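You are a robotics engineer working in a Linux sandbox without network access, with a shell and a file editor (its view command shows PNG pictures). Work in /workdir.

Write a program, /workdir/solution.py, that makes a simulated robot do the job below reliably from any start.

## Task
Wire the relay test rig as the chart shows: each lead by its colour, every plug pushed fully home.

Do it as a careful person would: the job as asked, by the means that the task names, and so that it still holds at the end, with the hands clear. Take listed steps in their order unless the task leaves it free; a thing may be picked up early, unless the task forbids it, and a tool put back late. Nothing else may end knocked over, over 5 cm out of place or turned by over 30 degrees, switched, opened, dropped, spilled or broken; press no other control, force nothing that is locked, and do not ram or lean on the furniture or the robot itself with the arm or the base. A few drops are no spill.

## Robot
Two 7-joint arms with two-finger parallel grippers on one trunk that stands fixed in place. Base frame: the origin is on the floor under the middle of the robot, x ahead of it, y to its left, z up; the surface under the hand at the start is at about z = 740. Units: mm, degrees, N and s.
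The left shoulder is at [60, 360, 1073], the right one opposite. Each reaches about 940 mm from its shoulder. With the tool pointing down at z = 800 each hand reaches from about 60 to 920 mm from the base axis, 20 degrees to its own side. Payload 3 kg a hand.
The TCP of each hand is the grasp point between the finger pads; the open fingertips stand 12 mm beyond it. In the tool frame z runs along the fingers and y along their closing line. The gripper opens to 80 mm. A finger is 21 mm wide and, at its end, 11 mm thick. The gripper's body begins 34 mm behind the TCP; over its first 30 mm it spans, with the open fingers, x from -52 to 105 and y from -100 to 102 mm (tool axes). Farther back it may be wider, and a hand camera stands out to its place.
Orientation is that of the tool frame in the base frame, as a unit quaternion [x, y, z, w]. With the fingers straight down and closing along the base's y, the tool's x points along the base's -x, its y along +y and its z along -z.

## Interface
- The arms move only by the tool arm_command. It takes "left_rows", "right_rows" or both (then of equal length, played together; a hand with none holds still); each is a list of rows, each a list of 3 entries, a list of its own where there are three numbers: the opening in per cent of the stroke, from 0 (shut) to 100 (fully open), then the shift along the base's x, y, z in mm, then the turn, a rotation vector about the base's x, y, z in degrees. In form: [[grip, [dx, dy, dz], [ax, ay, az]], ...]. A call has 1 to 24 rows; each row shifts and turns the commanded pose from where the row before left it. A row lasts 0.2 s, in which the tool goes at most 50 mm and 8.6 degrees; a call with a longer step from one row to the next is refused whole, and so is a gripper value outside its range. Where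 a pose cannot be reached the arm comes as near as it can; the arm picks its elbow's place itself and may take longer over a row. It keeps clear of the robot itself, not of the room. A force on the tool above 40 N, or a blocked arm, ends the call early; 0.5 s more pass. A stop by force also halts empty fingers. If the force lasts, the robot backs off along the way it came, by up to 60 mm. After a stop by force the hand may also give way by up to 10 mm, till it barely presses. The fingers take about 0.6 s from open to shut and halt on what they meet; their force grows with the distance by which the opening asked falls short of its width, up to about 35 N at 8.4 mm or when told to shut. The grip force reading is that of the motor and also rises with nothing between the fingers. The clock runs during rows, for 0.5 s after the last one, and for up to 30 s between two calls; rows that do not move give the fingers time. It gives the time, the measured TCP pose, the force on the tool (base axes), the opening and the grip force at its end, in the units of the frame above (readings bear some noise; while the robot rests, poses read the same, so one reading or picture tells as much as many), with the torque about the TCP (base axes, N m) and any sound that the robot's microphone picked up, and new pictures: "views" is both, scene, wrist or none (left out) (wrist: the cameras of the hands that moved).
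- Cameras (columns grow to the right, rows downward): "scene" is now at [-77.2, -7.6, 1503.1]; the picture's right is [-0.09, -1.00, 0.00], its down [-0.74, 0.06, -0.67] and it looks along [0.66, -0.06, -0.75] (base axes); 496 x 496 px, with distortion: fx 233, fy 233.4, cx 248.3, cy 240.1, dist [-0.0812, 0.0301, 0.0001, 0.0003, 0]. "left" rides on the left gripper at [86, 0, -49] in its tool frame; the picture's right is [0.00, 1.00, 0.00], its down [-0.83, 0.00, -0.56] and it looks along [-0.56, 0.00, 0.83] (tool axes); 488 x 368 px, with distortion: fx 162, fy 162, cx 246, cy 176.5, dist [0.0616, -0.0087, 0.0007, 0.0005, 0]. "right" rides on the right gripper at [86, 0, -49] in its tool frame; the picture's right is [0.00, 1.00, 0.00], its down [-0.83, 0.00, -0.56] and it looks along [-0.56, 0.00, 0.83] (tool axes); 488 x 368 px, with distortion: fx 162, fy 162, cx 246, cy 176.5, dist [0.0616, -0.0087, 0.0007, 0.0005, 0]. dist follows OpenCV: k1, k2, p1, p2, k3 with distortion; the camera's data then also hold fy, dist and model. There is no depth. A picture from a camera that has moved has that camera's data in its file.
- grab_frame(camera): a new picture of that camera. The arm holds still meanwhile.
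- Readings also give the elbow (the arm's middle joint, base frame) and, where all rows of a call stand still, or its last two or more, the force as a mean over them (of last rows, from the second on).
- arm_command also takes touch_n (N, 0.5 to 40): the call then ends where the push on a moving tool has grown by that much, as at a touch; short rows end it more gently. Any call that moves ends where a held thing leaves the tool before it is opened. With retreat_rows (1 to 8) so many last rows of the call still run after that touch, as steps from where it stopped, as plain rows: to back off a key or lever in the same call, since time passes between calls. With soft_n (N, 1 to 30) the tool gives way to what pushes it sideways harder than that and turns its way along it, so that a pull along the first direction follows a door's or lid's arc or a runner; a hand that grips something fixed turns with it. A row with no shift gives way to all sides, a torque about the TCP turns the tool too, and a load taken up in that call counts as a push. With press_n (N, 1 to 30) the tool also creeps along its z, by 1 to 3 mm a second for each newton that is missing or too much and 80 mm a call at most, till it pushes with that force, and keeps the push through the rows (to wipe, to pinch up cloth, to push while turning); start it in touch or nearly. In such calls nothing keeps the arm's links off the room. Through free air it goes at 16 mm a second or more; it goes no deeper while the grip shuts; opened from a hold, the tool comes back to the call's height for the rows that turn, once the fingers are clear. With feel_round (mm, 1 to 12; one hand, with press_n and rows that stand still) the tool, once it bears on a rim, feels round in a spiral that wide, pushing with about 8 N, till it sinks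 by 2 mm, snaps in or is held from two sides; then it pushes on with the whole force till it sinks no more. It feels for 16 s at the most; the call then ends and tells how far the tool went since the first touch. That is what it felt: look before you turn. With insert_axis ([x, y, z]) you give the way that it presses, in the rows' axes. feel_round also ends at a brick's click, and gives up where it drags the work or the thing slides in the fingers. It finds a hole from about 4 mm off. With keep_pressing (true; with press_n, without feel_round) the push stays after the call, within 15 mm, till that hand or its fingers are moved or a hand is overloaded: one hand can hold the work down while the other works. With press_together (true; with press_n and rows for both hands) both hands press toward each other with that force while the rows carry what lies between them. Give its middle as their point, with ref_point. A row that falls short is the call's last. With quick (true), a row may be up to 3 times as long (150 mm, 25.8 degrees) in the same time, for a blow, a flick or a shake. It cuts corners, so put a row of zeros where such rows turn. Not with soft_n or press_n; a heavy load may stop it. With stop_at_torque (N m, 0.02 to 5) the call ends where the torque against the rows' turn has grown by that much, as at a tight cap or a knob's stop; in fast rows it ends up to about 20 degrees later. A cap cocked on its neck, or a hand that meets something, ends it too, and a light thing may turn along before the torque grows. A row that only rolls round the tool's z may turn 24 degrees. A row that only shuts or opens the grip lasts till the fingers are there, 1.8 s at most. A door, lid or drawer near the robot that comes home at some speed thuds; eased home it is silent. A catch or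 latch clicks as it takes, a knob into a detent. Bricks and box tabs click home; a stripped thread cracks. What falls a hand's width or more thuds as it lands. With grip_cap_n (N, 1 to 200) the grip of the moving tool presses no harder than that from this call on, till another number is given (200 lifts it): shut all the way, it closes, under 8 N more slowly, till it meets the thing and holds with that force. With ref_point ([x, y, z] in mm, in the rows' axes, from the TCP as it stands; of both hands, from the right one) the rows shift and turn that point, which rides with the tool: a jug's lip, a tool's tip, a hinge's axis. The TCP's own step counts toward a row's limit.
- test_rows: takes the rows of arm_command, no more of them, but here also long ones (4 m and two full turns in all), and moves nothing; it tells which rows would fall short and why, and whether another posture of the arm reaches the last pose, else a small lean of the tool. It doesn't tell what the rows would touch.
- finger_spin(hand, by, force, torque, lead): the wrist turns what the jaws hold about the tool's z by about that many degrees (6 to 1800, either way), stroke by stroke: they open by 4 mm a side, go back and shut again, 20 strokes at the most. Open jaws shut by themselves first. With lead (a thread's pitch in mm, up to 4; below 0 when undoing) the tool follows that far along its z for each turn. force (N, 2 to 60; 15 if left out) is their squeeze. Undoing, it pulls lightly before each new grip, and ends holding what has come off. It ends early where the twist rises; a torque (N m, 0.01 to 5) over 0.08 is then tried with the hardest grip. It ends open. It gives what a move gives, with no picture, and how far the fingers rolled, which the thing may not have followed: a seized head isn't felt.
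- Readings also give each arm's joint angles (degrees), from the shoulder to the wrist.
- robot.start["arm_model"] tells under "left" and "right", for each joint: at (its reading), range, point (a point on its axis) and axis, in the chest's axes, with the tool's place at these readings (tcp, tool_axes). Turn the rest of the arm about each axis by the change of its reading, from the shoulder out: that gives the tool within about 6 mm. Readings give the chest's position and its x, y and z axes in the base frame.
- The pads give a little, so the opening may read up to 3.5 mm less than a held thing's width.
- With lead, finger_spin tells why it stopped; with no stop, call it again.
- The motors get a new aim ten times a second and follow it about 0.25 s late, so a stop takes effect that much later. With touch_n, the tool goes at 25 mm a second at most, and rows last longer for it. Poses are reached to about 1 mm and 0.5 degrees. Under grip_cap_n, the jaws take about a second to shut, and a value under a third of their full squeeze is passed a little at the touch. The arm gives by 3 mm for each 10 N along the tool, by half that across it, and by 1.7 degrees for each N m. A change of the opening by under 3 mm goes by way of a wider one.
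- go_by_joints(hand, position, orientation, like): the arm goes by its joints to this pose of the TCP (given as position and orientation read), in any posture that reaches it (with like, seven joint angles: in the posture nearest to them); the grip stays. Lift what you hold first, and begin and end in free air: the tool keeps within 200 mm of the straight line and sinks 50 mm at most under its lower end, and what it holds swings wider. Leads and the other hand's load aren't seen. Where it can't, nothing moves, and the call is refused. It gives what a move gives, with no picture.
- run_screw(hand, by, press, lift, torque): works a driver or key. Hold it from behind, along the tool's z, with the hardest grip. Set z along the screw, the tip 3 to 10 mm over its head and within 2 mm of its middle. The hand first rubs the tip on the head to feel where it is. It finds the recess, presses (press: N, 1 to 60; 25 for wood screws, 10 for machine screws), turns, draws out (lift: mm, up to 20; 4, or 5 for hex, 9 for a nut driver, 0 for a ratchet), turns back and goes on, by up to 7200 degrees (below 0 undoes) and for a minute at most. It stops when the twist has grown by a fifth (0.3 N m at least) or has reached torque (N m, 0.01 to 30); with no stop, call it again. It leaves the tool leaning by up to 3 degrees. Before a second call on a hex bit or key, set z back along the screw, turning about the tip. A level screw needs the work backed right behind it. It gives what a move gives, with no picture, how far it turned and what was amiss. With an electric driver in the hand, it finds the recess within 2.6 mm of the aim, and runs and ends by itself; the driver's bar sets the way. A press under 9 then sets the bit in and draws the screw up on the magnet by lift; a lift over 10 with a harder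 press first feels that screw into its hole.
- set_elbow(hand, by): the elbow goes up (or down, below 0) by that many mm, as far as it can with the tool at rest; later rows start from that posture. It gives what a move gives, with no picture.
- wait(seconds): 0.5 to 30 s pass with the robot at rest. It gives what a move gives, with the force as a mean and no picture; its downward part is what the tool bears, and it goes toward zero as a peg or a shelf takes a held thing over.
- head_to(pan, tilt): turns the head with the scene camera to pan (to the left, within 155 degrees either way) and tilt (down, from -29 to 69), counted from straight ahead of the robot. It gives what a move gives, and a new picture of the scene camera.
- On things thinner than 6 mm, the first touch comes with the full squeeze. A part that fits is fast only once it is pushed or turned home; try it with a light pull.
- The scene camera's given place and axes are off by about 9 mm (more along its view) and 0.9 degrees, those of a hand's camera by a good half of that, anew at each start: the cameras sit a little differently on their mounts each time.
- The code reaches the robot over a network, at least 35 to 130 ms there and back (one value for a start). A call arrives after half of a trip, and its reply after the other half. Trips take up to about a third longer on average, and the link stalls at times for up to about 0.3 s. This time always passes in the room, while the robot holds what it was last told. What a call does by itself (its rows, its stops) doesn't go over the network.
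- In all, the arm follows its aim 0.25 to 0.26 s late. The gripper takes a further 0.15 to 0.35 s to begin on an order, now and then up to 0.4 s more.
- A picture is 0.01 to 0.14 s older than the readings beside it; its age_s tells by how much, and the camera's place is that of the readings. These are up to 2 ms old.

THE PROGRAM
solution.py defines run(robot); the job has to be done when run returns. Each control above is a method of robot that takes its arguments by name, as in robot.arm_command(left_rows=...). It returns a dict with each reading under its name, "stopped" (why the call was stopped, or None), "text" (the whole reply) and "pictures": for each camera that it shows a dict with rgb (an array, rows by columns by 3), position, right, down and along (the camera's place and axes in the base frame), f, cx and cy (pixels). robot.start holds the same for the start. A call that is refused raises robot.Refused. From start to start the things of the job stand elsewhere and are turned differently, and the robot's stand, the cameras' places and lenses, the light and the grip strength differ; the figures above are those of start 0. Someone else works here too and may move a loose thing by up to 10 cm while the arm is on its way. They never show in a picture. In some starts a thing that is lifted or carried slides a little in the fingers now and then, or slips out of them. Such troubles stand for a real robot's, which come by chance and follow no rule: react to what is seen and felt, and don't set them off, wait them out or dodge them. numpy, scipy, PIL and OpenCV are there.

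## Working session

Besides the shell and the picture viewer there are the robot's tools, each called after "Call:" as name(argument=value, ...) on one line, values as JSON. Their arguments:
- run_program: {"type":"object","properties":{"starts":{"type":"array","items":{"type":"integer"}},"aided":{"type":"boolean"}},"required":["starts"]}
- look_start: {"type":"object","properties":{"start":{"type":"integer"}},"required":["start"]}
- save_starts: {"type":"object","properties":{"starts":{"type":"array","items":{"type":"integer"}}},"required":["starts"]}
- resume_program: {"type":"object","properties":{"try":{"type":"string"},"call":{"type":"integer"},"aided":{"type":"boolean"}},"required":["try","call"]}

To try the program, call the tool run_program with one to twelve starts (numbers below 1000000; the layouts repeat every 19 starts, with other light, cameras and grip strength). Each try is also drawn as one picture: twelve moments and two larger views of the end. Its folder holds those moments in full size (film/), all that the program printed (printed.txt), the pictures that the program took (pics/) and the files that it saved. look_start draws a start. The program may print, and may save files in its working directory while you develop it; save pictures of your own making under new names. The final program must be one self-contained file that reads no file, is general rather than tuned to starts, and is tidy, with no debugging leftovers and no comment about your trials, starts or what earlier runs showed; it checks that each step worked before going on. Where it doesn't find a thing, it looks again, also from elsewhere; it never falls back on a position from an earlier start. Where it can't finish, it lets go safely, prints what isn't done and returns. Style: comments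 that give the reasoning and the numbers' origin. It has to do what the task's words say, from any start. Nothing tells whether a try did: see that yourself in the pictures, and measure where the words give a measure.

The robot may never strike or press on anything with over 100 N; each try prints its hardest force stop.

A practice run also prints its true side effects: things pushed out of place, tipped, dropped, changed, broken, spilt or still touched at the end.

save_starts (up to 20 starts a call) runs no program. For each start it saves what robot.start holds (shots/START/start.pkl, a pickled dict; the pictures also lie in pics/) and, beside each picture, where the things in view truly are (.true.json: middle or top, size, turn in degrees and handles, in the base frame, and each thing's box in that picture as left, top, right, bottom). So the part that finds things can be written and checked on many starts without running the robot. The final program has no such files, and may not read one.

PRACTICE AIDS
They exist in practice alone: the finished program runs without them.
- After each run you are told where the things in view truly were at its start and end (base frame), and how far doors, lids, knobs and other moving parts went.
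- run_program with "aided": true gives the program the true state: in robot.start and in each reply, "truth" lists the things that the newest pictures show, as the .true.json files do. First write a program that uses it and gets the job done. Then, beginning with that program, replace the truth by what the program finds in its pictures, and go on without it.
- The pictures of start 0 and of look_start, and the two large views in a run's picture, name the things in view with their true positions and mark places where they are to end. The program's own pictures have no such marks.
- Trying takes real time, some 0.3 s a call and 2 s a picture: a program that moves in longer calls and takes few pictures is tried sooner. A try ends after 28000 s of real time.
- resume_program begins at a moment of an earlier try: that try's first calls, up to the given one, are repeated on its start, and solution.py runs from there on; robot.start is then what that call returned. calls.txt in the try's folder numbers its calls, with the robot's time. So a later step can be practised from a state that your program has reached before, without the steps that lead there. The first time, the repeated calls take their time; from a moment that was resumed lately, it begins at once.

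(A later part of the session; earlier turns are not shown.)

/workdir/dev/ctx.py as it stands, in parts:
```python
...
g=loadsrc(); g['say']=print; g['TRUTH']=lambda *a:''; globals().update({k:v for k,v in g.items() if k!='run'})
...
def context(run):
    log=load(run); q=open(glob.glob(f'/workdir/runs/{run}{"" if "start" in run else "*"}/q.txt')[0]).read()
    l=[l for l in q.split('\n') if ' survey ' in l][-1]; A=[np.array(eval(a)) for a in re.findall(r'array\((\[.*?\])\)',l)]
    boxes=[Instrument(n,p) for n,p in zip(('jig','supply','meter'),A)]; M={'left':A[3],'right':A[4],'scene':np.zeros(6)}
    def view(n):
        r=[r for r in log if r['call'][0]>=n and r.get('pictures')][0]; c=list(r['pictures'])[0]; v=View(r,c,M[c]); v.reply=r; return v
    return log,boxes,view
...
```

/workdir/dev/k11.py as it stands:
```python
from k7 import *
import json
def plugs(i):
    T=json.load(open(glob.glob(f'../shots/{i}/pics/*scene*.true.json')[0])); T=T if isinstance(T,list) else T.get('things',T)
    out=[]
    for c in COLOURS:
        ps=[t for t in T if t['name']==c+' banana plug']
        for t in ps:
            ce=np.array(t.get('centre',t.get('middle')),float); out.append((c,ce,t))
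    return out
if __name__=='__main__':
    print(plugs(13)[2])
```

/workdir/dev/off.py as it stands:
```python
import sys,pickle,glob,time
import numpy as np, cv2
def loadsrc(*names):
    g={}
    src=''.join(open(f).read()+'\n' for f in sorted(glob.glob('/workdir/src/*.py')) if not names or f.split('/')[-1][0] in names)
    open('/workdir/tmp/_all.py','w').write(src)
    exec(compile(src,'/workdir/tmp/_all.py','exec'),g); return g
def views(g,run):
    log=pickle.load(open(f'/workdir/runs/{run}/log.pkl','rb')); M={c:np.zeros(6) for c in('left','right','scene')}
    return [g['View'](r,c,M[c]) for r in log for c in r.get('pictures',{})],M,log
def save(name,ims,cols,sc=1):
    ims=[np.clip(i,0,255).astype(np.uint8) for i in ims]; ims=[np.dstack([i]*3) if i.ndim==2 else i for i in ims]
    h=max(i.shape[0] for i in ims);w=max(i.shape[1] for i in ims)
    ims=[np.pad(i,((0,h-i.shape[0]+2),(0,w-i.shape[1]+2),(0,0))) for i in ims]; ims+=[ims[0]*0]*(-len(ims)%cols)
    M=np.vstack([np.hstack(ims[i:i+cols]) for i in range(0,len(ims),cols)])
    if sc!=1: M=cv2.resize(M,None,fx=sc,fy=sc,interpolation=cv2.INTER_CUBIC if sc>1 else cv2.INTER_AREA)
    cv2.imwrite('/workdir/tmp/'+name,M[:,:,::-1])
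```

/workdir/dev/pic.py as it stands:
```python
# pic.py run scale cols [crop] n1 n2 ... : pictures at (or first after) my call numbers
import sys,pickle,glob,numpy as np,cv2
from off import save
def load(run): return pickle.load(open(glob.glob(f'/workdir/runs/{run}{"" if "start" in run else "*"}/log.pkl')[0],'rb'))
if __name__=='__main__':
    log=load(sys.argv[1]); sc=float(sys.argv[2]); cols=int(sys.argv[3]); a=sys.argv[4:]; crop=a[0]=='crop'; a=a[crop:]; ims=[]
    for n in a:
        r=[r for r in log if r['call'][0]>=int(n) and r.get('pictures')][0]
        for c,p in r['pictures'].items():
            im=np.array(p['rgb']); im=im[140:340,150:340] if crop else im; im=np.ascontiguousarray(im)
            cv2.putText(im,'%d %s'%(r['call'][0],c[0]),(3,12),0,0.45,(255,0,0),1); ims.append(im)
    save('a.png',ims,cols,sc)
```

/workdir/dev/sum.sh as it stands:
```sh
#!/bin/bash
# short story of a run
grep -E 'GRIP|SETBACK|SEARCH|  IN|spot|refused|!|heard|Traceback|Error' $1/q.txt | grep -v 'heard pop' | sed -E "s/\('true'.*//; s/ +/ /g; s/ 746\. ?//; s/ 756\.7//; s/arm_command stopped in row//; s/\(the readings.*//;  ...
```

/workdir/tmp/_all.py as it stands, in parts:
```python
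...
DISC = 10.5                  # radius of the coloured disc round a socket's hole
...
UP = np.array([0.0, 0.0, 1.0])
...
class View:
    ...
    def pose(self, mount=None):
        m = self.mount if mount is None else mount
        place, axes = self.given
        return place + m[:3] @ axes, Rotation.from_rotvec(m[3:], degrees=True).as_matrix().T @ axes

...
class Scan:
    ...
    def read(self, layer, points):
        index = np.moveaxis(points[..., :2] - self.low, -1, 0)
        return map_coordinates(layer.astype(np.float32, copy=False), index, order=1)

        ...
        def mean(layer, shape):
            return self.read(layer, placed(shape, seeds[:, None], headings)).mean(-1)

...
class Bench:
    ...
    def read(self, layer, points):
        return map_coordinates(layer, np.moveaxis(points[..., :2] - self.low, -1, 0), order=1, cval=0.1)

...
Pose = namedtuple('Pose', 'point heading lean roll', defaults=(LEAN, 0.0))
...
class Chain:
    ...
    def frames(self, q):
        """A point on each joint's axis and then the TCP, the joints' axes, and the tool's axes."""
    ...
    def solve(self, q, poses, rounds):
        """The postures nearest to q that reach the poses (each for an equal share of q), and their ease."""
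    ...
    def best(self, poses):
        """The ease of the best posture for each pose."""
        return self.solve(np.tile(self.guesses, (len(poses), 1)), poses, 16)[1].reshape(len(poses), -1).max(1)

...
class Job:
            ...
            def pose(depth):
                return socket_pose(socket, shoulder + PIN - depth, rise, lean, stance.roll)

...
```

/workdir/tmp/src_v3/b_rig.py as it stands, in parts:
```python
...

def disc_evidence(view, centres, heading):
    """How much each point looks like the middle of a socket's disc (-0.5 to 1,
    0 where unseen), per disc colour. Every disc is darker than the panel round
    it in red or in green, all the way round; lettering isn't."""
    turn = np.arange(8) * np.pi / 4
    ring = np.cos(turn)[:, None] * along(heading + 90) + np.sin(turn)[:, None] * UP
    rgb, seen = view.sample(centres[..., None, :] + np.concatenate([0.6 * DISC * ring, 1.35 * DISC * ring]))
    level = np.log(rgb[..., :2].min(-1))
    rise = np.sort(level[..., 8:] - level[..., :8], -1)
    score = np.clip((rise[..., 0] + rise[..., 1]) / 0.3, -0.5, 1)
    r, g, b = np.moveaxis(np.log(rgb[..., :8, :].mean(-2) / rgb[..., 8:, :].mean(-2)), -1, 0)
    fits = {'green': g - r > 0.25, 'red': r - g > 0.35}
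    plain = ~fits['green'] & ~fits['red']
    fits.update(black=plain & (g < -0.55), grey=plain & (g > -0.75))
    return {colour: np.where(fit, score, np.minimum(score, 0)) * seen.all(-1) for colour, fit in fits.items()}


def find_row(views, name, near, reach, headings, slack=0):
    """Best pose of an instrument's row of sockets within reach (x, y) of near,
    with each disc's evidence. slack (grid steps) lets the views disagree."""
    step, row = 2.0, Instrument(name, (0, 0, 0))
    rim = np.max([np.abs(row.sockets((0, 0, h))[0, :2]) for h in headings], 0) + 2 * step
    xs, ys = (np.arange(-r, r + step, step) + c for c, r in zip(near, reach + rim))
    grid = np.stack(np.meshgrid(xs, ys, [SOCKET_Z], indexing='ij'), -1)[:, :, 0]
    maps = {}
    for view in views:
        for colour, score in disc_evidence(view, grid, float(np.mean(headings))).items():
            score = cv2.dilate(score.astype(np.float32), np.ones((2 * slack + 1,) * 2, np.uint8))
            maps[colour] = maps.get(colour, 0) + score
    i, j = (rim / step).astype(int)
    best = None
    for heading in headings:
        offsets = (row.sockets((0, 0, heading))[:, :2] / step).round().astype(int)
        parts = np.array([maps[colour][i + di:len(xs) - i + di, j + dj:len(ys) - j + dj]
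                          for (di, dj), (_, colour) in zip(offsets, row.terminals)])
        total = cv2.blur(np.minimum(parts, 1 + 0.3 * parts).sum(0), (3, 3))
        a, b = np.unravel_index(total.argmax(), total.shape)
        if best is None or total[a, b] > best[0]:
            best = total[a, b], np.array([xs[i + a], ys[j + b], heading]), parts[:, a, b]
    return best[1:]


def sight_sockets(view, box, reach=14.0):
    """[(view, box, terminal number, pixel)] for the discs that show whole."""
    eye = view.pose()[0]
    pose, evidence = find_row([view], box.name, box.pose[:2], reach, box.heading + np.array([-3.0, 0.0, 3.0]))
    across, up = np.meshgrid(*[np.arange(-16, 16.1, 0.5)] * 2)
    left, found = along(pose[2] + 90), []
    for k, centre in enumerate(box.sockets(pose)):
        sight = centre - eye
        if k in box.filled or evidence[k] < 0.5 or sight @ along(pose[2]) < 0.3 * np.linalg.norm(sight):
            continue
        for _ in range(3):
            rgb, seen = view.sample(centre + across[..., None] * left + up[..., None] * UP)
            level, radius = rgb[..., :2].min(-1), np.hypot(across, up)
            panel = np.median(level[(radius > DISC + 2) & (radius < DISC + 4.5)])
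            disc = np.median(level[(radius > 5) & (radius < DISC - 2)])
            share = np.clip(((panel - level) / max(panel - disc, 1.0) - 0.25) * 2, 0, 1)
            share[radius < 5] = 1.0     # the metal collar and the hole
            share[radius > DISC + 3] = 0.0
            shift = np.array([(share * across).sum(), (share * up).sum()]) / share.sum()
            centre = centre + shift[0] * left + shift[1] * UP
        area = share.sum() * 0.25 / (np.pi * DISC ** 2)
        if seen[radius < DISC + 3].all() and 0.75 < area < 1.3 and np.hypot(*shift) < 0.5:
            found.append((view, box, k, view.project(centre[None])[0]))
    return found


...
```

```bash
cd /workdir && for s in 0 7 8 10; do echo "== $s"; dev/sum.sh runs/025_start$s 100 | head -34 | cut -c1-150; done; cat dev/k12.py dev/rec.py
```

```text
== 0

[43] stow blue [ 411 -121] -99 R 0 0 jig 5
[91] stow red [ 396 -139] 127 L 0 0 jig 1
[148] stow green [455 187] 86 L 0 44 jig 0
[196] fetch black [520 319] 91 L 70 44 jig 2
[234] fetch yellow [ 489 -206] -94 R -70 44 jig 4
[272] stow yellow [ 445 -185] -68 R 0 44 jig 4
[315] stow black [382 169] 143 L 0 44 jig 2
[362] plug yellow [ 488 -386] 169 R 0 44 jig 4 IN True 
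[409] plug yellow [ 433 -332] -61 R 0 44 meter 2 IN True 
[442] plug blue [ 488 -425] 165 R 0 44 jig 5 IN True 
[488] fetch blue [ 445 -360] -68 R 0 0 meter 1
[514] plug blue [ 420 -337] -70 R 0 44 meter 1 SB
[535] plug blue [ 420 -337] -70 R 0 44 meter 1 SB
[556] fetch blue [ 420 -337] -70 R 0 0 meter 1 !E !R
[592] plug blue [ 388 -349] -78 R 0 44 meter 1 IN True 
[625] fetch green [436 443] -158 L 0 44 jig 0
[665] fetch green [422 423] -142 L 0 44 jig 0
[702] fetch green [452 405] -123 L 180 44 jig 0 SB
[740] fetch green [452 405] -123 L 180 0 jig 0 SB
[765] fetch green [452 405] -123 L 180 44 jig 0
[809] fetch green [415 424] -113 L 180 44 jig 0 !E SB
[847] fetch green [415 424] -113 L 180 0 jig 0 !E !R
[893] fetch green [364 437] -115 L 180 0 jig 0 !E !E !E !E !E !E SB
[959] plug green [776 536] 9 L 0 50 jig 0 SB
[984] plug green [775 536] 9 L 0 50 jig 0 IN True 
[1034] fetch green [410 467] 73 L -110 44 supply 0 SB
[1063] fetch green [410 467] 73 L -70 44 supply 0 SB
[1093] fetch green [410 467] 73 L 0 0 supply 0 SB
[1119] plug green [410 467] 73 L 0 44 supply 0 !E SB
[1155] fetch green [410 466] 73 L -110 44 supply 0
[1185] plug green [389 461] 84 L 0 44 supply 0 !E SB
[1219] plug green [390 462] 84 L 0 44 supply 0 !E SB
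[1253] fetch green [389 461] 84 L 0 0 supply 0 !E !E !R
== 7

[43] stow red [346 141] 90 L 0 44 jig 1 !J
[89] stow blue [ 383 -280] -96 R 0 44 jig 5
[141] stow green [474 5] 74 L 0 0 jig 0 !J
[188] stow yellow [457 78] 95 R 0 0 jig 4
[243] stow black [471 172] 98 L 0 44 jig 2 SB !J
[265] fetch black [ 512 -281] -84 L -70 44 jig 2 !J
[294] stow black [475 161] 88 L 0 44 jig 2
[334] plug yellow [ 460 -558] 167 R 0 44 jig 4 IN True 
[382] plug yellow [ 450 -490] -72 R 0 44 meter 2 IN True 
[414] plug green [475 335] -174 L 0 50 jig 0 IN True 
[460] plug green [436 277] 61 L 0 44 supply 0 IN True 
[488] plug red [497 416] 172 L 0 50 jig 1 IN True 
[532] plug red [451 274] 58 L 0 44 supply 2 IN True 
[562] plug blue [ 873 -696] -20 R 0 44 jig 5 SB
[589] plug blue [ 428 -598] 165 R 0 44 jig 5 IN True 
[639] plug blue [ 445 -540] -65 R 0 44 meter 1 IN True 
[672] plug black [491 269] -167 L 0 44 jig 2 IN True 
[720] plug black [464 210] 53 L 0 50 supply 1 IN True 
== 8
 !E
[66] stow red [282 117] 94 L 0 44 jig 1 !J !J !J
[115] stow green [380 -3] 91 L 0 44 jig 0 !J !J !J
[161] stow yellow [ 414 -250] -95 R 0 44 jig 4
[217] stow blue [ 349 -376] -87 R 0 44 jig 5 !E !E !E SB
[253] stow blue [326 78] 93 R 0 0 jig 5
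[307] fetch black [490 2] 90 L 70 44 jig 2 !J !J !J
[345] stow black [381 -1] 83 L 0 44 jig 2
[380] plug green [457 300] -165 L 0 50 jig 0 IN True 
[423] plug green [418 268] 34 L 0 44 supply 0 !E SB !J !J !J
[468] plug green [418 268] 35 L 0 44 supply 0 !E SB !J !J !J
[513] fetch green [418 268] 34 L 180 44 supply 0
[540] plug green [411 237] 37 L 0 44 supply 0 SB !J !J !J
[574] plug green [411 237] 37 L 0 44 supply 0 SB !J !J !J
[608] fetch green [410 237] 38 L 0 0 supply 0 !E !E !E !E
[646] plug green [371 238] 48 L 0 44 supply 0 !E SB !J !J !J
[681] plug green [371 238] 48 L 0 44 supply 0 !E SB !J !J !J
[713] plug green [371 238] 48 L 0 44 supply 0 !E SB !J !J !J
[747] fetch green [371 238] 48 L 180 44 supply 0
[773] plug green [358 209] 50 L 0 44 supply 0 !E SB !J !J !J
[803] plug green [358 209] 49 L 0 44 supply 0 IN True 
[838] plug red [900 451] 21 L 0 50 jig 1 IN True 
[886] plug red [402 305] 75 L 0 44 supply 2 SB !J !J !J
[916] plug red [402 305] 75 L 0 44 supply 2 SB !J !J !J
[942] fetch red [402 305] 75 L 0 0 supply 2 SB !R !J !J !J
[997] plug red [391 299] 78 L 0 44 supply 2 IN True 
[1024] plug blue [ 909 -639] -15 R 0 44 jig 5 SB
[1085] plug blue [ 398 -545] -86 R 0 44 jig 5 heard thud SB
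[1138] plug blue [ 409 -522] -79 R 0 44 jig 5 !E SB
[1168] plug blue [ 466 -145] 13 R 0 44 jig 5 IN True 
[1220] plug blue [ 360 -562] -78 R 0 44 meter 1 SB
[1236] fetch blue [ 360 -561] -79 R 0 0 meter 1
[1262] plug blue [ 370 -533] -93 R 0 44 meter 1 !E SB
[1292] plug blue [ 370 -533] -93 R 0 44 meter 1 !E SB
== 10

[45] stow green [432 160] 104 L 0 44 jig 0
[92] stow blue [ 399 -214] -88 R 0 44 jig 5
[148] fetch yellow [ 487 -238] -96 R -70 44 jig 4
[184] stow yellow [ 402 -202] -95 R 0 44 jig 4
[233] stow red [323 353] 91 L 0 44 jig 1 !E !E SB
[268] stow red [ 328 -102] -90 L 0 0 jig 1
[313] fetch black [ 529 -105] -103 L -70 50 jig 2
[343] plug black [ 439 -104] -86 L 0 44 jig 2 SB
[411] plug black [511 105] 6 L 0 44 jig 2 IN True 
[453] plug black [405 358] 48 L 0 44 supply 1 SB
[468] fetch black [405 358] 48 L 180 44 supply 1
[496] plug black [418 390] 60 L 0 44 supply 1 SB !E
[533] plug black [418 390] 60 L 0 44 supply 1 !E SB
[565] fetch black [418 390] 59 L 0 0 supply 1
[590] plug black [434 415] 65 L 0 44 supply 1 SB
[620] plug black [434 415] 66 L 0 44 supply 1 SB
[651] plug black [434 416] 66 L 0 44 supply 1 SB
[682] fetch black [434 415] 66 L 0 0 supply 1
[707] plug black [403 426] 81 L 0 44 supply 1 !E SB
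[733] plug black [403 427] 81 L 0 44 supply 1 !E SB
[760] plug black [403 426] 81 L 0 44 supply 1 !E SB
[789] plug black [403 426] 81 L 0 44 supply 1 !E SB
[816] fetch black [403 427] 81 L 0 0 supply 1 !E !E !E !E !E
[859] plug black [381 391] 80 L 0 44 supply 1 !E SB
[890] plug black [381 392] 81 L 0 44 supply 1 !E SB
[919] plug black [381 391] 80 L 0 44 supply 1 !E SB
[948] plug black [381 391] 80 L 0 44 supply 1 !E SB
[977] plug black [381 392] 80 L 0 44 supply 1 !E SB
[1006] fetch black [381 392] 80 L 0 0 supply 1 !E !E !E !E !E
[1057] plug black [379 327] 66 L 0 44 supply 1 !E !E !E SB
[1092] plug black [380 329] 66 L 0 44 supply 1 !E !E !E SB
[1125] plug black [380 329] 66 L 0 44 supply 1 !E !E !E SB
[1158] plug black [380 328] 66 L 0 44 supply 1 !E !E !E SB
from k11 import *
def true_plugs(i):
    R=plugs(i); out=[]
    for c,ce,t in R:
        other=[x[1] for x in R if x[0]==c and x[1] is not ce][0]
        # yaw is that of the 12 x 14 x 52 box lying down; take the axis that is nearest to the lead's direction
        d=np.degrees(np.arctan2(*(ce-other)[1::-1])); h=min((t['yaw']+k*90 for k in (-3,-1,1,3)),key=lambda a:abs(wrap(a-d)))
        out.append(Plug(c,ce-9*along(wrap(h)),wrap(h),t['yaw']))
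    return out
if __name__=='__main__':
  for i in range(19):
    B=layout(i); W=obstacles(B); row=[]
    for p in true_plugs(i):
        if p.colour!='black': continue
        d=min(b.distance(p.middle) for b in B); r=[]
        for lean,turn,op in ((44,70,54),(52,70,54),(52,76,60),(50,82,70)):
            r.append(max(min(clearance(W,Pose(at_height(p.middle-2*along(p.heading),GRIP_Z),p.heading-t,lean),op),9+headroom(Pose(at_height(p.middle,GRIP_Z+20),0,lean),op)) for t in (turn,-turn,180-turn,turn-180) if abs(wrap(p.heading-t))<70))
        row.append('h%4.0f d%4.0f room %s'%(p.heading,d,np.array(r)))
    print(i,' | '.join(row))

import pickle,time,traceback
class Rec:
    def __init__(s,r): s.r=r; s.log=[]; s.start=r.start; s.Refused=r.Refused; s.n=0
    def __getattr__(s,n):
        f=getattr(s.r,n)
        def g(**k):
            s.n+=1
            try: rep=f(**k)
            except s.Refused as e:
                say('    refused',n,np.round(k.get('position',0)),str(e)[:100]); raise
            if n!='test_rows':
                rep['call']=(s.n,n,k); s.log.append(rep)
                st=rep['stopped'] or ''
                if (st and 'as much as was asked' not in st and 'it sank' not in st) or 'out of reach' in rep['text']: say('    !',n,st[:110],[l[:160] for l in rep['text'].split('\n') if 'reach' in l])
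                if rep.get('heard','snap')!='snap': say('    heard',rep['heard'])
            elif 'every row' not in rep['text']: say('    ?',rep['text'][28:150])
            return rep
        return g
LOGF=open('q.txt','w'); REC=[]
def say(*a): print('[%d]'%(REC[0].n if REC else 0),*a,file=LOGF,flush=True)
def TRUTH(arm,colour):
    p=arm.read('position'); T=[t for t in arm.reply.get('truth',[]) if t['name']==colour+' banana plug']
    if not T: return ''
    t=min(T,key=lambda t:np.linalg.norm(t['centre']-p)); d=t['centre']-p; h=arm.aim.heading
    return 'true',t['centre'],np.array([d@along(h)+8,d@along(h+90),d[2]]),t.get('tilt')
np.set_printoptions(precision=1,suppress=True,linewidth=200,legacy='1.25')
_run=run
def run(robot):
    r=Rec(robot); REC.append(r)
    try: _run(r)
    except Exception: say(traceback.format_exc()); print('CRASH')
    pickle.dump(r.log,open('log.pkl','wb'))
```

```bash
cd /workdir && for s in 14 2 16 18; do echo "== $s"; grep survey runs/025_start$s/q.txt | sed -E 's/array//g; s/ +/ /g' | cut -c1-130; dev/sum.sh runs/025_start$s 100 | head -24 | cut -c1-130; done
```

```text
== 14
[43] survey 43 median 0.14 max 0.49 [([754.9, 23.1, 7. ]), ([749.4, 256.5, 1.6]), ([ 794.3, -220.7, -0.1])] [([-0.3, -3.9, -0.4, 0

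[46] stow yellow [ 647 -237] -93 R 0 44 jig 4
[95] stow blue [636 -60] -60 R 0 0 jig 5
[135] stow green [626 220] 87 L 0 44 jig 0
[181] stow red [613 156] 91 L 0 44 jig 1
[227] fetch black [ 735 -159] -88 R -110 44 jig 2
[266] fetch black [ 612 -142] -65 L 0 44 jig 2
[302] fetch black [ 576 -142] -75 L 0 44 jig 2
[338] plug black [ 589 -117] -59 L 0 50 jig 2 IN True 
[387] plug black [581 366] 77 L 0 44 supply 1 IN True 
[417] plug blue [ 581 -471] -138 R 0 44 jig 5 SB
[440] fetch red [561 467] -109 L 0 44 jig 1
[477] fetch red [598 470] -100 L 0 44 jig 1
[510] fetch red [562 455] -102 L 0 44 jig 1
[543] fetch red [587 432] -92 L 0 44 jig 1
[577] fetch red [554 431] -107 L 0 44 jig 1
[610] fetch red [587 405] -102 L 0 44 jig 1
[642] fetch red [566 380] -97 L 0 44 jig 1
[675] fetch red [587 406] -101 L 0 44 jig 1
[709] fetch red [553 405] -95 L 0 44 jig 1
[744] fetch yellow [ 528 -466] 128 R 0 44 jig 4
[780] fetch yellow [ 552 -443] 113 R 0 44 jig 4
[814] fetch yellow [ 565 -419] 127 R 0 0 jig 4
[848] fetch yellow [ 596 -401] 117 R 0 44 jig 4
== 2
[40] survey 50 median 0.14 max 0.28 [([645.6, 32.8, -0.9]), ([700. , 254.6, 4. ]), ([ 679.8, -209.1, 4. ])] [([ 2.2, 2.9, -4. , 0.

[43] stow blue [ 431 -144] -95 R 0 44 jig 5
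[89] stow red [511 147] 99 L 0 0 jig 1
[137] stow green [540 285] 82 L 0 44 jig 0
[180] stow yellow [ 568 -291] -91 R 0 0 jig 4
[228] fetch black [ 598 -139] -90 L -70 44 jig 2
[264] fetch black [ 542 -210] -69 L 0 44 jig 2
[295] fetch black [ 520 -238] -59 L 0 44 jig 2
[325] fetch black [ 509 -213] -71 L 0 44 jig 2
[356] fetch black [ 487 -237] -59 L 0 44 jig 2
[387] fetch black [ 531 -238] -57 L 0 44 jig 2
[418] fetch black [ 554 -265] -49 L 0 44 jig 2
[450] fetch black [ 519 -289] -45 L 0 44 jig 2
[482] fetch black [ 486 -288] -60 L 0 44 jig 2
[513] stow black [572 127] 47 L 0 50 jig 2
[549] SEARCH ['red']
[586] SEARCH ['red']
[618] SEARCH ['red']
[656] SEARCH ['red']
[694] SEARCH ['red']
[726] SEARCH ['red']
[764] plug yellow [ 497 -413] 168 R 0 44 jig 4 IN True 
[806] plug yellow [ 513 -334] -65 R 0 44 meter 2 IN True 
[836] plug blue [ 482 -477] -179 R 0 44 jig 5 IN True 
== 16
[43] survey 47 median 0.19 max 0.49 [([514.3, -25.8, 6.1]), ([548.5, 206.1, 8.1]), ([ 530.7, -258.8, -5.1])] [([ 1.6, -0.3, 13.1, 

[46] stow blue [ 336 -194] -88 R 0 44 jig 5
[93] stow red [295 109] 87 L 0 44 jig 1
[140] stow green [392 133] 92 L 0 0 jig 0 SB
[161] fetch green [ 410 -322] -88 L 0 44 jig 0
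[198] stow green [395 119] 86 L 0 50 jig 0
[241] fetch black [ 452 -320] -93 L -70 44 jig 2
[269] fetch yellow [ 439 -197] -89 R -70 44 jig 4
[319] stow yellow [ 346 -167] -125 R 0 0 jig 4
[366] fetch black [ 361 -306] -95 L 0 44 jig 2
[407] fetch black [ 322 -305] -90 L 0 44 jig 2
[443] fetch black [473 122] 64 L 70 50 jig 2
[476] stow black [411 47] 42 L 0 44 jig 2
[514] plug yellow [ 460 -448] 164 R 0 44 jig 4 SB
[541] plug red [441 494] 176 L 0 44 jig 1 SB
[588] plug red [399 12] 9 L 0 44 jig 1 SB
[631] plug red [397 20] 14 L 0 44 jig 1 SB
[652] fetch red [358 272] 11 L 180 0 jig 1 !E !E !E SB
[703] fetch red [357 273] 11 L 0 0 jig 1 !E !E SB
[732] fetch red [397 20] 15 L 180 0 jig 1
[765] plug red [394 -26] 15 L 0 44 jig 1 SB
[807] plug red [420 37] 21 L 0 44 jig 1 SB
[848] plug red [422 34] 21 L 0 44 jig 1 SB
[893] plug red [387 48] 16 L 0 44 jig 1 SB
== 18
[42] survey 49 median 0.14 max 0.43 [([556.6, 18.6, -0.5]), ([578.3, 261.5, -3.5]), ([ 585.2, -209.4, -27.5])] [([-1.4, 9.9, 9.2, 

[45] stow red [ 367 -184] -89 L 0 44 jig 1
[96] fetch green [ 375 -275] -101 L 0 0 jig 0
[130] fetch yellow [463 -59] -111 R -70 44 jig 4 SB
[160] fetch green [ 397 -306] -90 L 0 44 jig 0
[199] fetch yellow [464 -61] -103 L -70 44 jig 4 !  2 (left hand): the force on the tool passed its limit at 40 N  SB
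[230] fetch yellow [ 480 -103] -62 R -70 44 jig 4
[264] stow yellow [ 425 -102] -51 R 0 44 jig 4
[311] fetch black [ 518 -179] -87 L -70 44 jig 2
[346] stow blue [453 -73] -79 R 0 44 jig 5
[394] stow green [450 143] 75 L 0 44 jig 0
[442] plug black [ 446 -173] -53 L 0 44 jig 2 IN True 
[486] plug black [400 300] 42 L 0 44 supply 1 SB
[501] fetch black [400 300] 43 L 180 44 supply 1
[528] plug black [411 335] 57 L 0 44 supply 1 !E SB
[562] plug black [411 334] 57 L 0 44 supply 1 SB
[596] fetch black [411 334] 56 L 0 0 supply 1
[619] plug black [426 295] 46 L 0 44 supply 1 SB
[651] plug black [426 295] 46 L 0 44 supply 1 !E SB
[684] plug black [426 295] 46 L 0 44 supply 1 SB
[717] fetch black [427 295] 46 L 0 0 supply 1
[741] plug black [406 272] 46 L 0 44 supply 1 !E SB
[775] plug black [405 271] 47 L 0 44 supply 1 !E SB
[805] plug black [406 272] 46 L 0 44 supply 1 !E SB
```

```bash
cd /workdir/dev && cat > t20.py <<'EOF'
from t13 import *
ch=job.arms[0].chain; ch.boxes=[]
print(ch.points, np.degrees(ch.low),np.degrees(ch.high))
turns=np.arange(-60,181,5.)
for lean in (0,20,44,50):
  for z in (757,792,835,890,1000,1230):
    row=[]
    for r in range(200,480,30):
        e=ch.best([Pose(np.array([60.+r,360,z]),t,lean) for t in turns])
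        ok=turns[e>=0.5]
        row.append('%4.0f:%3.0f'%(ok.min(),ok.max()) if len(ok) else '   -    ')
    print(lean,z,*row)
EOF
python3 t20.py
```

```text
init 17.79240870475769
[[  60.  360. 1073.]
 [  60.  360. 1073.]
 [  29.  362. 1388.]
 [ 111.  353. 1396.]
 [ 484.  315. 1280.]
 [ 484.  315. 1280.]
 [ 572.  307. 1173.]
 [ 572.  307. 1073.]] [-164.  -99. -164.    6. -164.  -33. -209.] [164.  99. 164. 174. 164. 179. 119.]
0 757    -      -25:-25    -      -20:-20  -30:180  -60:180  -60:180  -60:180  -60:180  -60:180
0 792    -        -        -        -        -      -60:180  -60:180  -60:180  -60:180  -60:180
0 835    -        -        -        -        -        -      -60:180  -60:180  -60:180  -60:180
0 890    -        -        -        -        -        -      -60:180  -60:180  -60:180  -60:180
0 1000    -        -        -        -        -      -60:180  -60:180  -60:180  -60:180  -60:180
0 1230  -60:180  -60:180  -60:180  -60:180  -60:180  -60:180  -60:180  -60:180  -60:180  -60:180
20 757    -        -        -      -45:180  -60:180  -60:180  -60:180  -60:180  -60:180  -60:180
20 792    -        -        -      135:180  -45:180  -55:180  -60:180  -60:180  -60:180  -60:180
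20 835    -        -        -      145:180  -40:180  -45:180  -60:180  -60:180  -60:180  -60:180
20 890    -        -        -      140:180  110:180   90:180   65:180  -60:180  -60:180  -60:180
20 1000    -        -      130:180  105:180   85:180   65:180  -60:180  -60:180  -60:180  -60:180
20 1230   85:180  -60:180  -60:180  -60:180  -60:180  -60:180  -60:180  -60:180  -60:180  -60:180
44 757  130:180  -60:180  -60:180  -60:180  -60:180  -60:180  -60:180  -60:180  -60:180  -60:180
44 792  135:180  120:180  -60:180  -60:180  -60:180  -60:180  -60:180  -60:180  -60:180  -60:180
44 835  145:180  125:180  -60:180  -60:180  -60:180  -60:180  -60:180  -60:180  -60:180  -60:180
44 890  145:180  125:180  110:180  100:180  -55:180  -55:180  -50:180  -50:180  -60:180  -60:180
44 1000  125:180  110:180  100:180   90:180   80:180  -25:180  -25:180  -25:180  -50:180  -50:180
44 1230   65:180   65:180   60:180  -50:180  -55:180  -55:180  -55:180  -60:180  -60:180  -60:180
50 757  -60:180  -60:180  -60:180  -60:180  -60:180  -60:180  -60:180  -60:180  -60:180  -60:180
50 792  -60:180  -60:180  -60:180  -60:180  -60:180  -60:180  -60:180  -60:180  -60:180  -60:180
50 835  125:180  115:180  -60:180  -60:180  -60:180  -60:180  -60:180  -60:180  -60:180  -60:180
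50 890  130:180  115:180  105:180  -55:180  -60:180  -55:180  -55:180  -60:180  -60:180  -60:180
50 1000  115:180  105:180   95:180   90:180   80:180  -40:180  -45:180  -45:180  -50:180  -50:180
50 1230   65:180   65:180   60:180   50:180   30:180  -50:180  -55:180  -55:180  -55:180  -55:180
```

```bash
cd /workdir/dev && cat > t20.py <<'EOF'
from t13 import *
ch=job.arms[0].chain; ch.boxes=[]
turns=np.arange(-90,181,15.)
print('         ',*['%3d'%t for t in turns])
for lean,z in ((44,757),(44,835),(44,890)):
    for r in range(260,480,40):
        e=ch.best([Pose(np.array([60.+r,360,z]),t,lean) for t in turns])
        print(lean,z,r,*['%3d'%(10*x) for x in e])
for t in (-30,0,30,60,90):
    q,e=ch.solve(ch.guesses,[Pose(np.array([60.+340,360,757]),t,44)],16)
    for n in np.argsort(-e)[:3]: print(t,'%.2f'%e[n],np.degrees(q[n]).round(),ch.frames(q[n:n+1])[0][0,3].round())
EOF
python3 t20.py
```

```text
init 18.459569692611694
          -90 -75 -60 -45 -30 -15   0  15  30  45  60  75  90 105 120 135 150 165 180
44 757 260   1   6  10   5   0  -9 -10 -10 -10 -10  -8  -3   2   8  10  10  10  10  10
44 757 300   2   4  10   8   3  -4 -10 -10 -10  -7  -2   3   9  10  10  10  10  10  10
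44 757 340  10   4  10  10   4   0 -10  -3  -2   0   4  10  10  10  10  10  10  10  10
44 757 380  10   7   9  10   4   1 -10   3   4   7  10  10  10  10  10  10  10  10  10
44 757 420  10  10   9  10   5   3   0   5  10  10  10  10  10  10  10  10  10  10  10
44 757 460  10  10  10  10   4   5   1   7  10  10  10  10  10  10  10  10  10  10  10
44 835 260  -5   2   6   0  -9 -10 -10 -10 -10 -10 -10 -10  -4   3  10  10  10  10  10
44 835 300   0   2  10   5  -2 -10 -10 -10  -9 -10 -10  -4   3  10  10  10  10  10  10
44 835 340   2   1   8  10   2  -4  -7  -4  -3  -5  -2   3  10  10  10  10  10  10  10
44 835 380  10   2   7  10   9   2   0   0   0   0   4  10  10  10  10  10  10  10  10
44 835 420  10  10   4  10  10   8   5   7   6   8  10  10  10  10  10  10  10  10  10
44 835 460  10  10  10  10  10  10  10  10  10  10  10  10  10  10  10  10  10  10  10
44 890 260  -8   0   2  -2 -10 -10 -10 -10 -10 -10 -10 -10  -4   3  10  10  10  10  10
44 890 300   0   0   3   0  -4 -10 -10 -10 -10 -10 -10  -6   2  10  10  10  10  10  10
44 890 340   2   0   2   4   0  -3 -10  -3 -10 -10  -6   0   9  10  10  10  10  10  10
44 890 380   9   3   1  10   4   3  -2   0  -5  -3   1   8  10  10  10  10  10  10  10
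44 890 420  10  10   6  10  10   6   6   3   2   5   9  10  10  10  10  10  10  10  10
44 890 460  10  10  10  10  10  10  10  10  10  10  10  10  10  10  10  10  10  10  10
-30 0.49 [-119.   83.   46.  155. -150.   25. -152.] [ -42.  670. 1053.]
-30 0.44 [-117.   82.   46.  155. -151.   23. -149.] [ -32.  673. 1062.]
-30 0.43 [-116.   81.   46.  154. -151.   23. -148.] [ -30.  674. 1064.]
0 -1.00 [ -82.   43.   54.  163. -164.   45.  -51.] [ 161.  599. 1272.]
0 -1.00 [-116.   82.   48.  164. -164.   50. -105.] [ -28.  675. 1064.]
0 -1.00 [-107.   71.   52.  164. -164.   49.  -90.] [  30.  681. 1128.]
30 -0.29 [ -53.   29.   50.  163. -142.   58.  -22.] [ 231.  484. 1322.]
30 -0.45 [ -66.   38.   57.  165. -145.   65.  -31.] [ 217.  543. 1293.]
30 -0.53 [ -71.   43.   59.  165. -146.   68.  -35.] [ 207.  571. 1274.]
60 0.44 [ -48.   35.   55.  158. -111.   69.  -15.] [ 257.  481. 1304.]
60 0.42 [ -50.   37.   56.  158. -112.   71.  -15.] [ 257.  490. 1299.]
60 0.38 [ -54.   40.   59.  158. -113.   75.  -16.] [ 256.  512. 1286.]
90 1.00 [-50.  46.  59. 148. -90.  82.  -5.] [ 279.  510. 1264.]
90 1.00 [ -63.   69.   69.  148. -101.  105.   -7.] [ 266.  597. 1161.]
90 1.00 [ -66.   76.   71.  149. -105.  112.   -8.] [ 258.  616. 1121.]
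```

```bash
cd /workdir && cat dev/top.py; ls runs/025_start2 runs/025_start2/film; grep -nE 'way stow|GRIP stow' runs/025_start2/q.txt | sed -E 's/array//g; s/ +/ /g' | cut -c1-170 | head -12
```

```text
# top.py run n1 n2 ... : hand pictures rectified onto the table
from ctx import *
run=sys.argv[1]; log,boxes,view=context(run); m=np.mean([b.pose[:2] for b in boxes],0); ims=[]
ns=[int(a) for a in sys.argv[2:]]
if not ns or ns[0]<0:
    q=open(f'/workdir/runs/{run}/q.txt').read(); R=[int(a) for a in re.findall(r'\[(\d+)\]   ranked',q)]
    ns=R[-ns[0]-1:-ns[1] if len(ns)>1 else None] if ns else R
for n in ns:
    x,y=np.meshgrid(m[0]+np.arange(60,-340,-2.),m[1]+np.arange(620,-620,-2.),indexing='ij'); P=np.stack([x,y,np.full_like(x,744)],-1)
    im=np.zeros(x.shape+(3,)); 
    for r in [r for r in log if r['call'][0]<=n and r.get('pictures')][-2:]:
        v=view(r['call'][0]); rgb,seen=v.sample(P); e=v.pose()[0]; seen&=np.linalg.norm(P-e,axis=-1)<2.3*(e[2]-744); im[seen]=rgb[seen]
    im=np.ascontiguousarray(np.clip(im,0,255).astype(np.uint8)); cv2.putText(im,str(n),(3,12),0,0.45,(255,0,0),1); ims.append(im)
save('a.png',ims,3,1)
runs/025_start2:
calls.txt
film
film.png
log.pkl
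pics
printed.txt
q.txt
solution.py

runs/025_start2/film:
00_0s.png
01_61s.png
02_112s.png
03_182s.png
04_286s.png
05_406s.png
06_630s.png
07_839s.png
08_1044s.png
09_1286s.png
10_1512s.png
11_1836s.png
10:[43] way stow blue [-10. -10. -10. -10. -10. -10. -10. -10.] None
11:[43] way stow blue [3.5 3.5] (([ 915.1, -533.9, 756.7]), -20, 44.0)
12:[43] 60 GRIP stow blue [ 431.3 -144.6 746. ] -95 right 0 44 jig 5
15:[52] way stow blue [3.5 3.5] (([ 915.1, -533.9, 756.7]), -20, 44.0)
21:[89] way stow red [8.5] (([895.1, 586.1, 770.7]), 20, 44.0)
22:[89] 105 GRIP stow red [511.1 147.9 746. ] 99 left 0 0 jig 1
25:[100] way stow red [8.5] (([895.1, 586.1, 770.7]), 20, 44.0)
31:[137] way stow green [3.4 3.9] (([915.1, 546.1, 756.7]), 20, 44.0)
32:[137] 257 GRIP stow green [540.3 285.9 746. ] 82 left 0 44 jig 0
35:[143] way stow green [3.4 3.4] (([915.1, 546.1, 756.7]), 20, 44.0)
41:[180] way stow yellow [6.6] (([ 925.1, -493.9, 770.7]), -20, 44.0)
42:[180] 188 GRIP stow yellow [ 568.2 -291.1 746. ] -91 right 0 0 jig 4
```

View /workdir/runs/025_start2/film/05_406s.png

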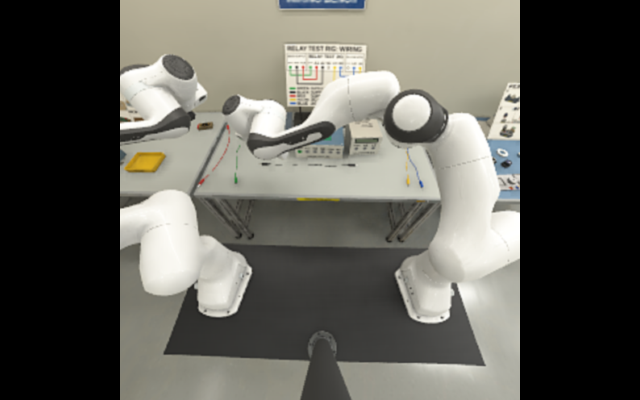

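```bash
cd /workdir/dev && cat > truth.py <<'EOF'
# truth.py RUN colour : true plug places over time, relative to the panels' middle
from ctx import *
log,boxes,view=context(sys.argv[1]); m=np.mean([b.pose[:2] for b in boxes],0); last=[]
print('middle',m)
for r in log:
    T=[t for t in r.get('truth',[]) if t['name']==sys.argv[2]+' banana plug']
    if not r.get('pictures'): continue
    P=[np.r_[t['centre'][:2]-m,t['centre'][2]-740] for t in T]
    new=[p for p in P if all(np.linalg.norm(p-q)>8 for q in last)]
    if new: print(r['call'][0],*[p.round() for p in P]); last=(last+new)[-3:]
EOF
python3 truth.py 025_start2 red | head
```

```text
middle [675.13  26.1 ]
16 [-166.  131.    6.] [ -65. -332.    6.]
123 [244. 597.   6.] [-212.  597.    6.]
```

```bash
cd /workdir/dev && cat > stows.py <<'EOF'
# stows.py RUN : where stowed plugs ended, relative to the middle (y mirrored to the left side)
from ctx import *
for d in sorted(glob.glob(f'/workdir/runs/{sys.argv[1]}_start*')):
    run=d.split('/')[-1]; log,boxes,view=context(run); m=np.mean([b.pose[:2] for b in boxes],0); Q=open(d+'/q.txt').read().split('\n'); print(run,m.round())
    G=[n for n,l in enumerate(Q) if ' GRIP ' in l]+[len(Q)]
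    for a,b in zip(G,G[1:]):
        txt='\n'.join(Q[a:b])
        if 'GRIP stow' not in Q[a] or 'carried True' not in txt: continue
        w=Q[a].split(); col=w[4]; lean=w[-3]; s=1 if 'left' in w else -1
        e=re.search(r'way stow.*array\((\[.*?\])\), ([-\d.]+)',txt); end=np.array(eval(e[1]))[:2]-m
        n0=int(re.search(r'\[(\d+)\]   carried',txt)[1]); P=[]
        for r in log:
            if n0+3<r['call'][0]<n0+30 and r.get('pictures'):
                for t in r.get('truth',[]):
                    p=(t['centre'][:2]-m)*(1,s)
                    if t['name']==col+' banana plug' and t['centre'][2]<755 and all(np.linalg.norm(p-q[:2])>30 for q in P): P.append(np.r_[p,t['yaw']*s])
        print('  ',col[:3],lean.rjust(2),'end',(end*(1,s)).round(),float(e[2])*s,'->',*[p.round() for p in sorted(P,key=lambda p:-p[0])])
EOF
python3 stows.py 025 | sed 's/\. */ /g'
```

```text
025_start0 [581 40 ]
   blu  0 end [330 560 ] 20 0 -> [358 572 151 ] [-103 462 -16 ]
   red  0 end [310 560 ] 40 0 -> [ 348 567 -130 ] [-108 454 -69 ]
   gre 44 end [280 520 ] 20 0 -> [302 525 18 ] [-153 399 96 ]
   yel 44 end [340 520 ] 20 0 -> [358 529 20 ] [-102 425 119 ]
   bla 44 end [330 480 ] 20 0 -> [349 486 16 ] [-121 438 -109 ]
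025_start10 [592 81 ]
   gre 44 end [290 560 ] 20 0 -> [312 564 21 ] [-144 439 76 ]
   blu 44 end [330 560 ] 40 0 -> [346 575 -9 ] [-106 466 -83 ]
   yel 44 end [310 520 ] 20 0 -> [332 529 19 ] [-132 441 -26 ]
   red  0 end [300 520 ] 20 0 -> [ 334 526 -108 ] [-137 480 -67 ]
025_start14 [766 20 ]
   yel 44 end [150 560 ] 20 0 -> [172 568 29 ] [-238 475 147 ]
   blu  0 end [150 520 ] 20 0 -> [201 542 -41 ] [-193 499 -129 ]
   gre 44 end [130 560 ] 20 0 -> [163 560 -7 ] [-199 489 153 ]
   red 44 end [150 520 ] 20 0 -> [174 528 19 ] [-208 438 4 ]
   blu  0 end [150 560 ] 20 0 -> [-208 457 160 ]
   gre  0 end [130 560 ] 20 0 -> [203 598 -56 ] [-170 469 -147 ]
   gre 44 end [130 560 ] 20 0 -> [151 572 113 ] [-168 502 28 ]
025_start16 [531 -26 ]
   blu 44 end [350 560 ] 20 0 -> [367 566 18 ] [-93 455 -58 ]
   red 44 end [350 560 ] 20 0 -> [369 568 18 ] [-99 518 -9 ]
   gre 50 end [350 520 ] 20 0 -> [370 527 19 ] [-86 400 111 ]
   yel  0 end [350 520 ] 20 0 -> [380 531 148 ] [-81 419 67 ]
   bla 44 end [350 480 ] -15 0 -> [370 474 -9 ] [-79 363 0 ]
025_start18 [573 24 ]
   red 44 end [330 560 ] 40 0 -> [347 574 37 ] [-105 466 -64 ]
   yel 44 end [340 560 ] 20 0 -> [359 568 -75 ] [-98 445 -77 ]
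   blu 44 end [340 520 ] 20 0 -> [360 528 18 ] [-102 428 -57 ]
   gre 44 end [340 520 ] 20 0 -> [367 530 17 ] [-93 419 80 ]
025_start2 [675 26 ]
   blu 44 end [240 560 ] 20 0 -> [259 567 21 ] [-201 504 -94 ]
   red  0 end [220 560 ] 20 0 -> [244 597 114 ] [-212 597 73 ]
   gre 44 end [240 520 ] 20 0 -> [261 526 19 ] [-198 415 108 ]
   yel  0 end [250 520 ] 20 0 -> [281 526 167 ] [-185 438 30 ]
   bla 50 end [240 480 ] 20 0 -> [260 486 17 ] [-193 387 -95 ]
025_start7 [ 604 -132 ]
   red 44 end [320 560 ] 40 0 -> [340 576 36 ] [-115 550 -88 ]
   blu 44 end [260 560 ] 20 0 -> [278 568 19 ] [-183 466 -59 ]
   gre  0 end [300 520 ] 20 0 -> [333 530 167 ] [-137 466 24 ]
   yel  0 end [280 520 ] 20 0 -> [309 530 135 ] [-153 424 37 ]
   bla 44 end [320 480 ] -15 0 -> [340 472 -12 ] [-120 400 -95 ]
025_start8 [ 537 -114 ]
   red 44 end [350 560 ] 20 0 -> [371 568 21 ] [-90 467 -57 ]
   gre 44 end [350 520 ] 20 0 -> [370 526 18 ] [-89 412 93 ]
   yel 44 end [340 560 ] 20 0 -> [361 569 19 ] [-97 453 9 ]
   blu  0 end [350 520 ] 20 0 -> [381 528 180 ] [-84 439 -30 ]
   bla 44 end [350 480 ] 20 0 -> [372 487 16 ] [-85 364 -70 ]
```

```bash
cd /workdir/dev && cat > t21.py <<'EOF'
from ctx import *
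import inspect
src=open('../src/b_rig.py').read(); a=src.index('def disc_evidence'); b=src.index('def find_row'); fn=src[a:b]
cases=[]
for d in sorted(glob.glob('/workdir/runs/025_start*')):
    run=d.split('/')[-1]; log,boxes,view=context(run); Q=open(d+'/q.txt').read().split('\n'); named={b.name:b for b in boxes}
    for l in Q:
        if ' GRIP ' in l: w=l.split(); so=(named[w[-2]],int(w[-1]))
        if '  held' in l: v=view(int(l[1:l.index(']')])); v.reply=None; cases.append((run,v,*so))
    n=int(re.search(r'\[(\d+)\] survey','\n'.join(Q))[1])
    for r in log:
        if r['call'][0]<=n and r.get('pictures') and 'scene' not in r['pictures']:
            v=view(r['call'][0]); v.reply=None; cases+= [('survey',v,b,-1) for b in boxes]
    del log
for outer in ('1.35 * DISC * ring','1.3 * DISC * ring - 0.7 * UP','1.35 * DISC * ring - 1.2 * UP','1.3 * DISC * ring - 1.2 * UP','1.25 * DISC * ring'):
    exec(fn.replace('1.35 * DISC * ring',outer),g); tot=sv=0; miss=[]; few=[]
    for run,v,box,k in cases:
        S=[s[2] for s in g['sight_sockets'](v,box)]
        if k<0: sv+=len(S); continue
        tot+=len(S)
        if k not in S: miss.append((run[9:],box.name[0],k,len(S)))
    print(outer,'survey',sv,'held',tot,'missed',len(miss),miss[:8])
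EOF
python3 t21.py
```

```text
1.35 * DISC * ring survey 362 held 234 missed 13 [('16', 'j', 1, 5), ('16', 'j', 1, 4), ('16', 'j', 1, 4), ('16', 'j', 1, 4), ('16', 'j', 1, 4), ('16', 'j', 1, 5), ('16', 'j', 1, 4), ('16', 'j', 1, 4)]
1.3 * DISC * ring - 0.7 * UP survey 366 held 256 missed 0 []
1.35 * DISC * ring - 1.2 * UP survey 367 held 258 missed 0 []
1.3 * DISC * ring - 1.2 * UP survey 365 held 255 missed 0 []
1.25 * DISC * ring survey 364 held 253 missed 0 []
```

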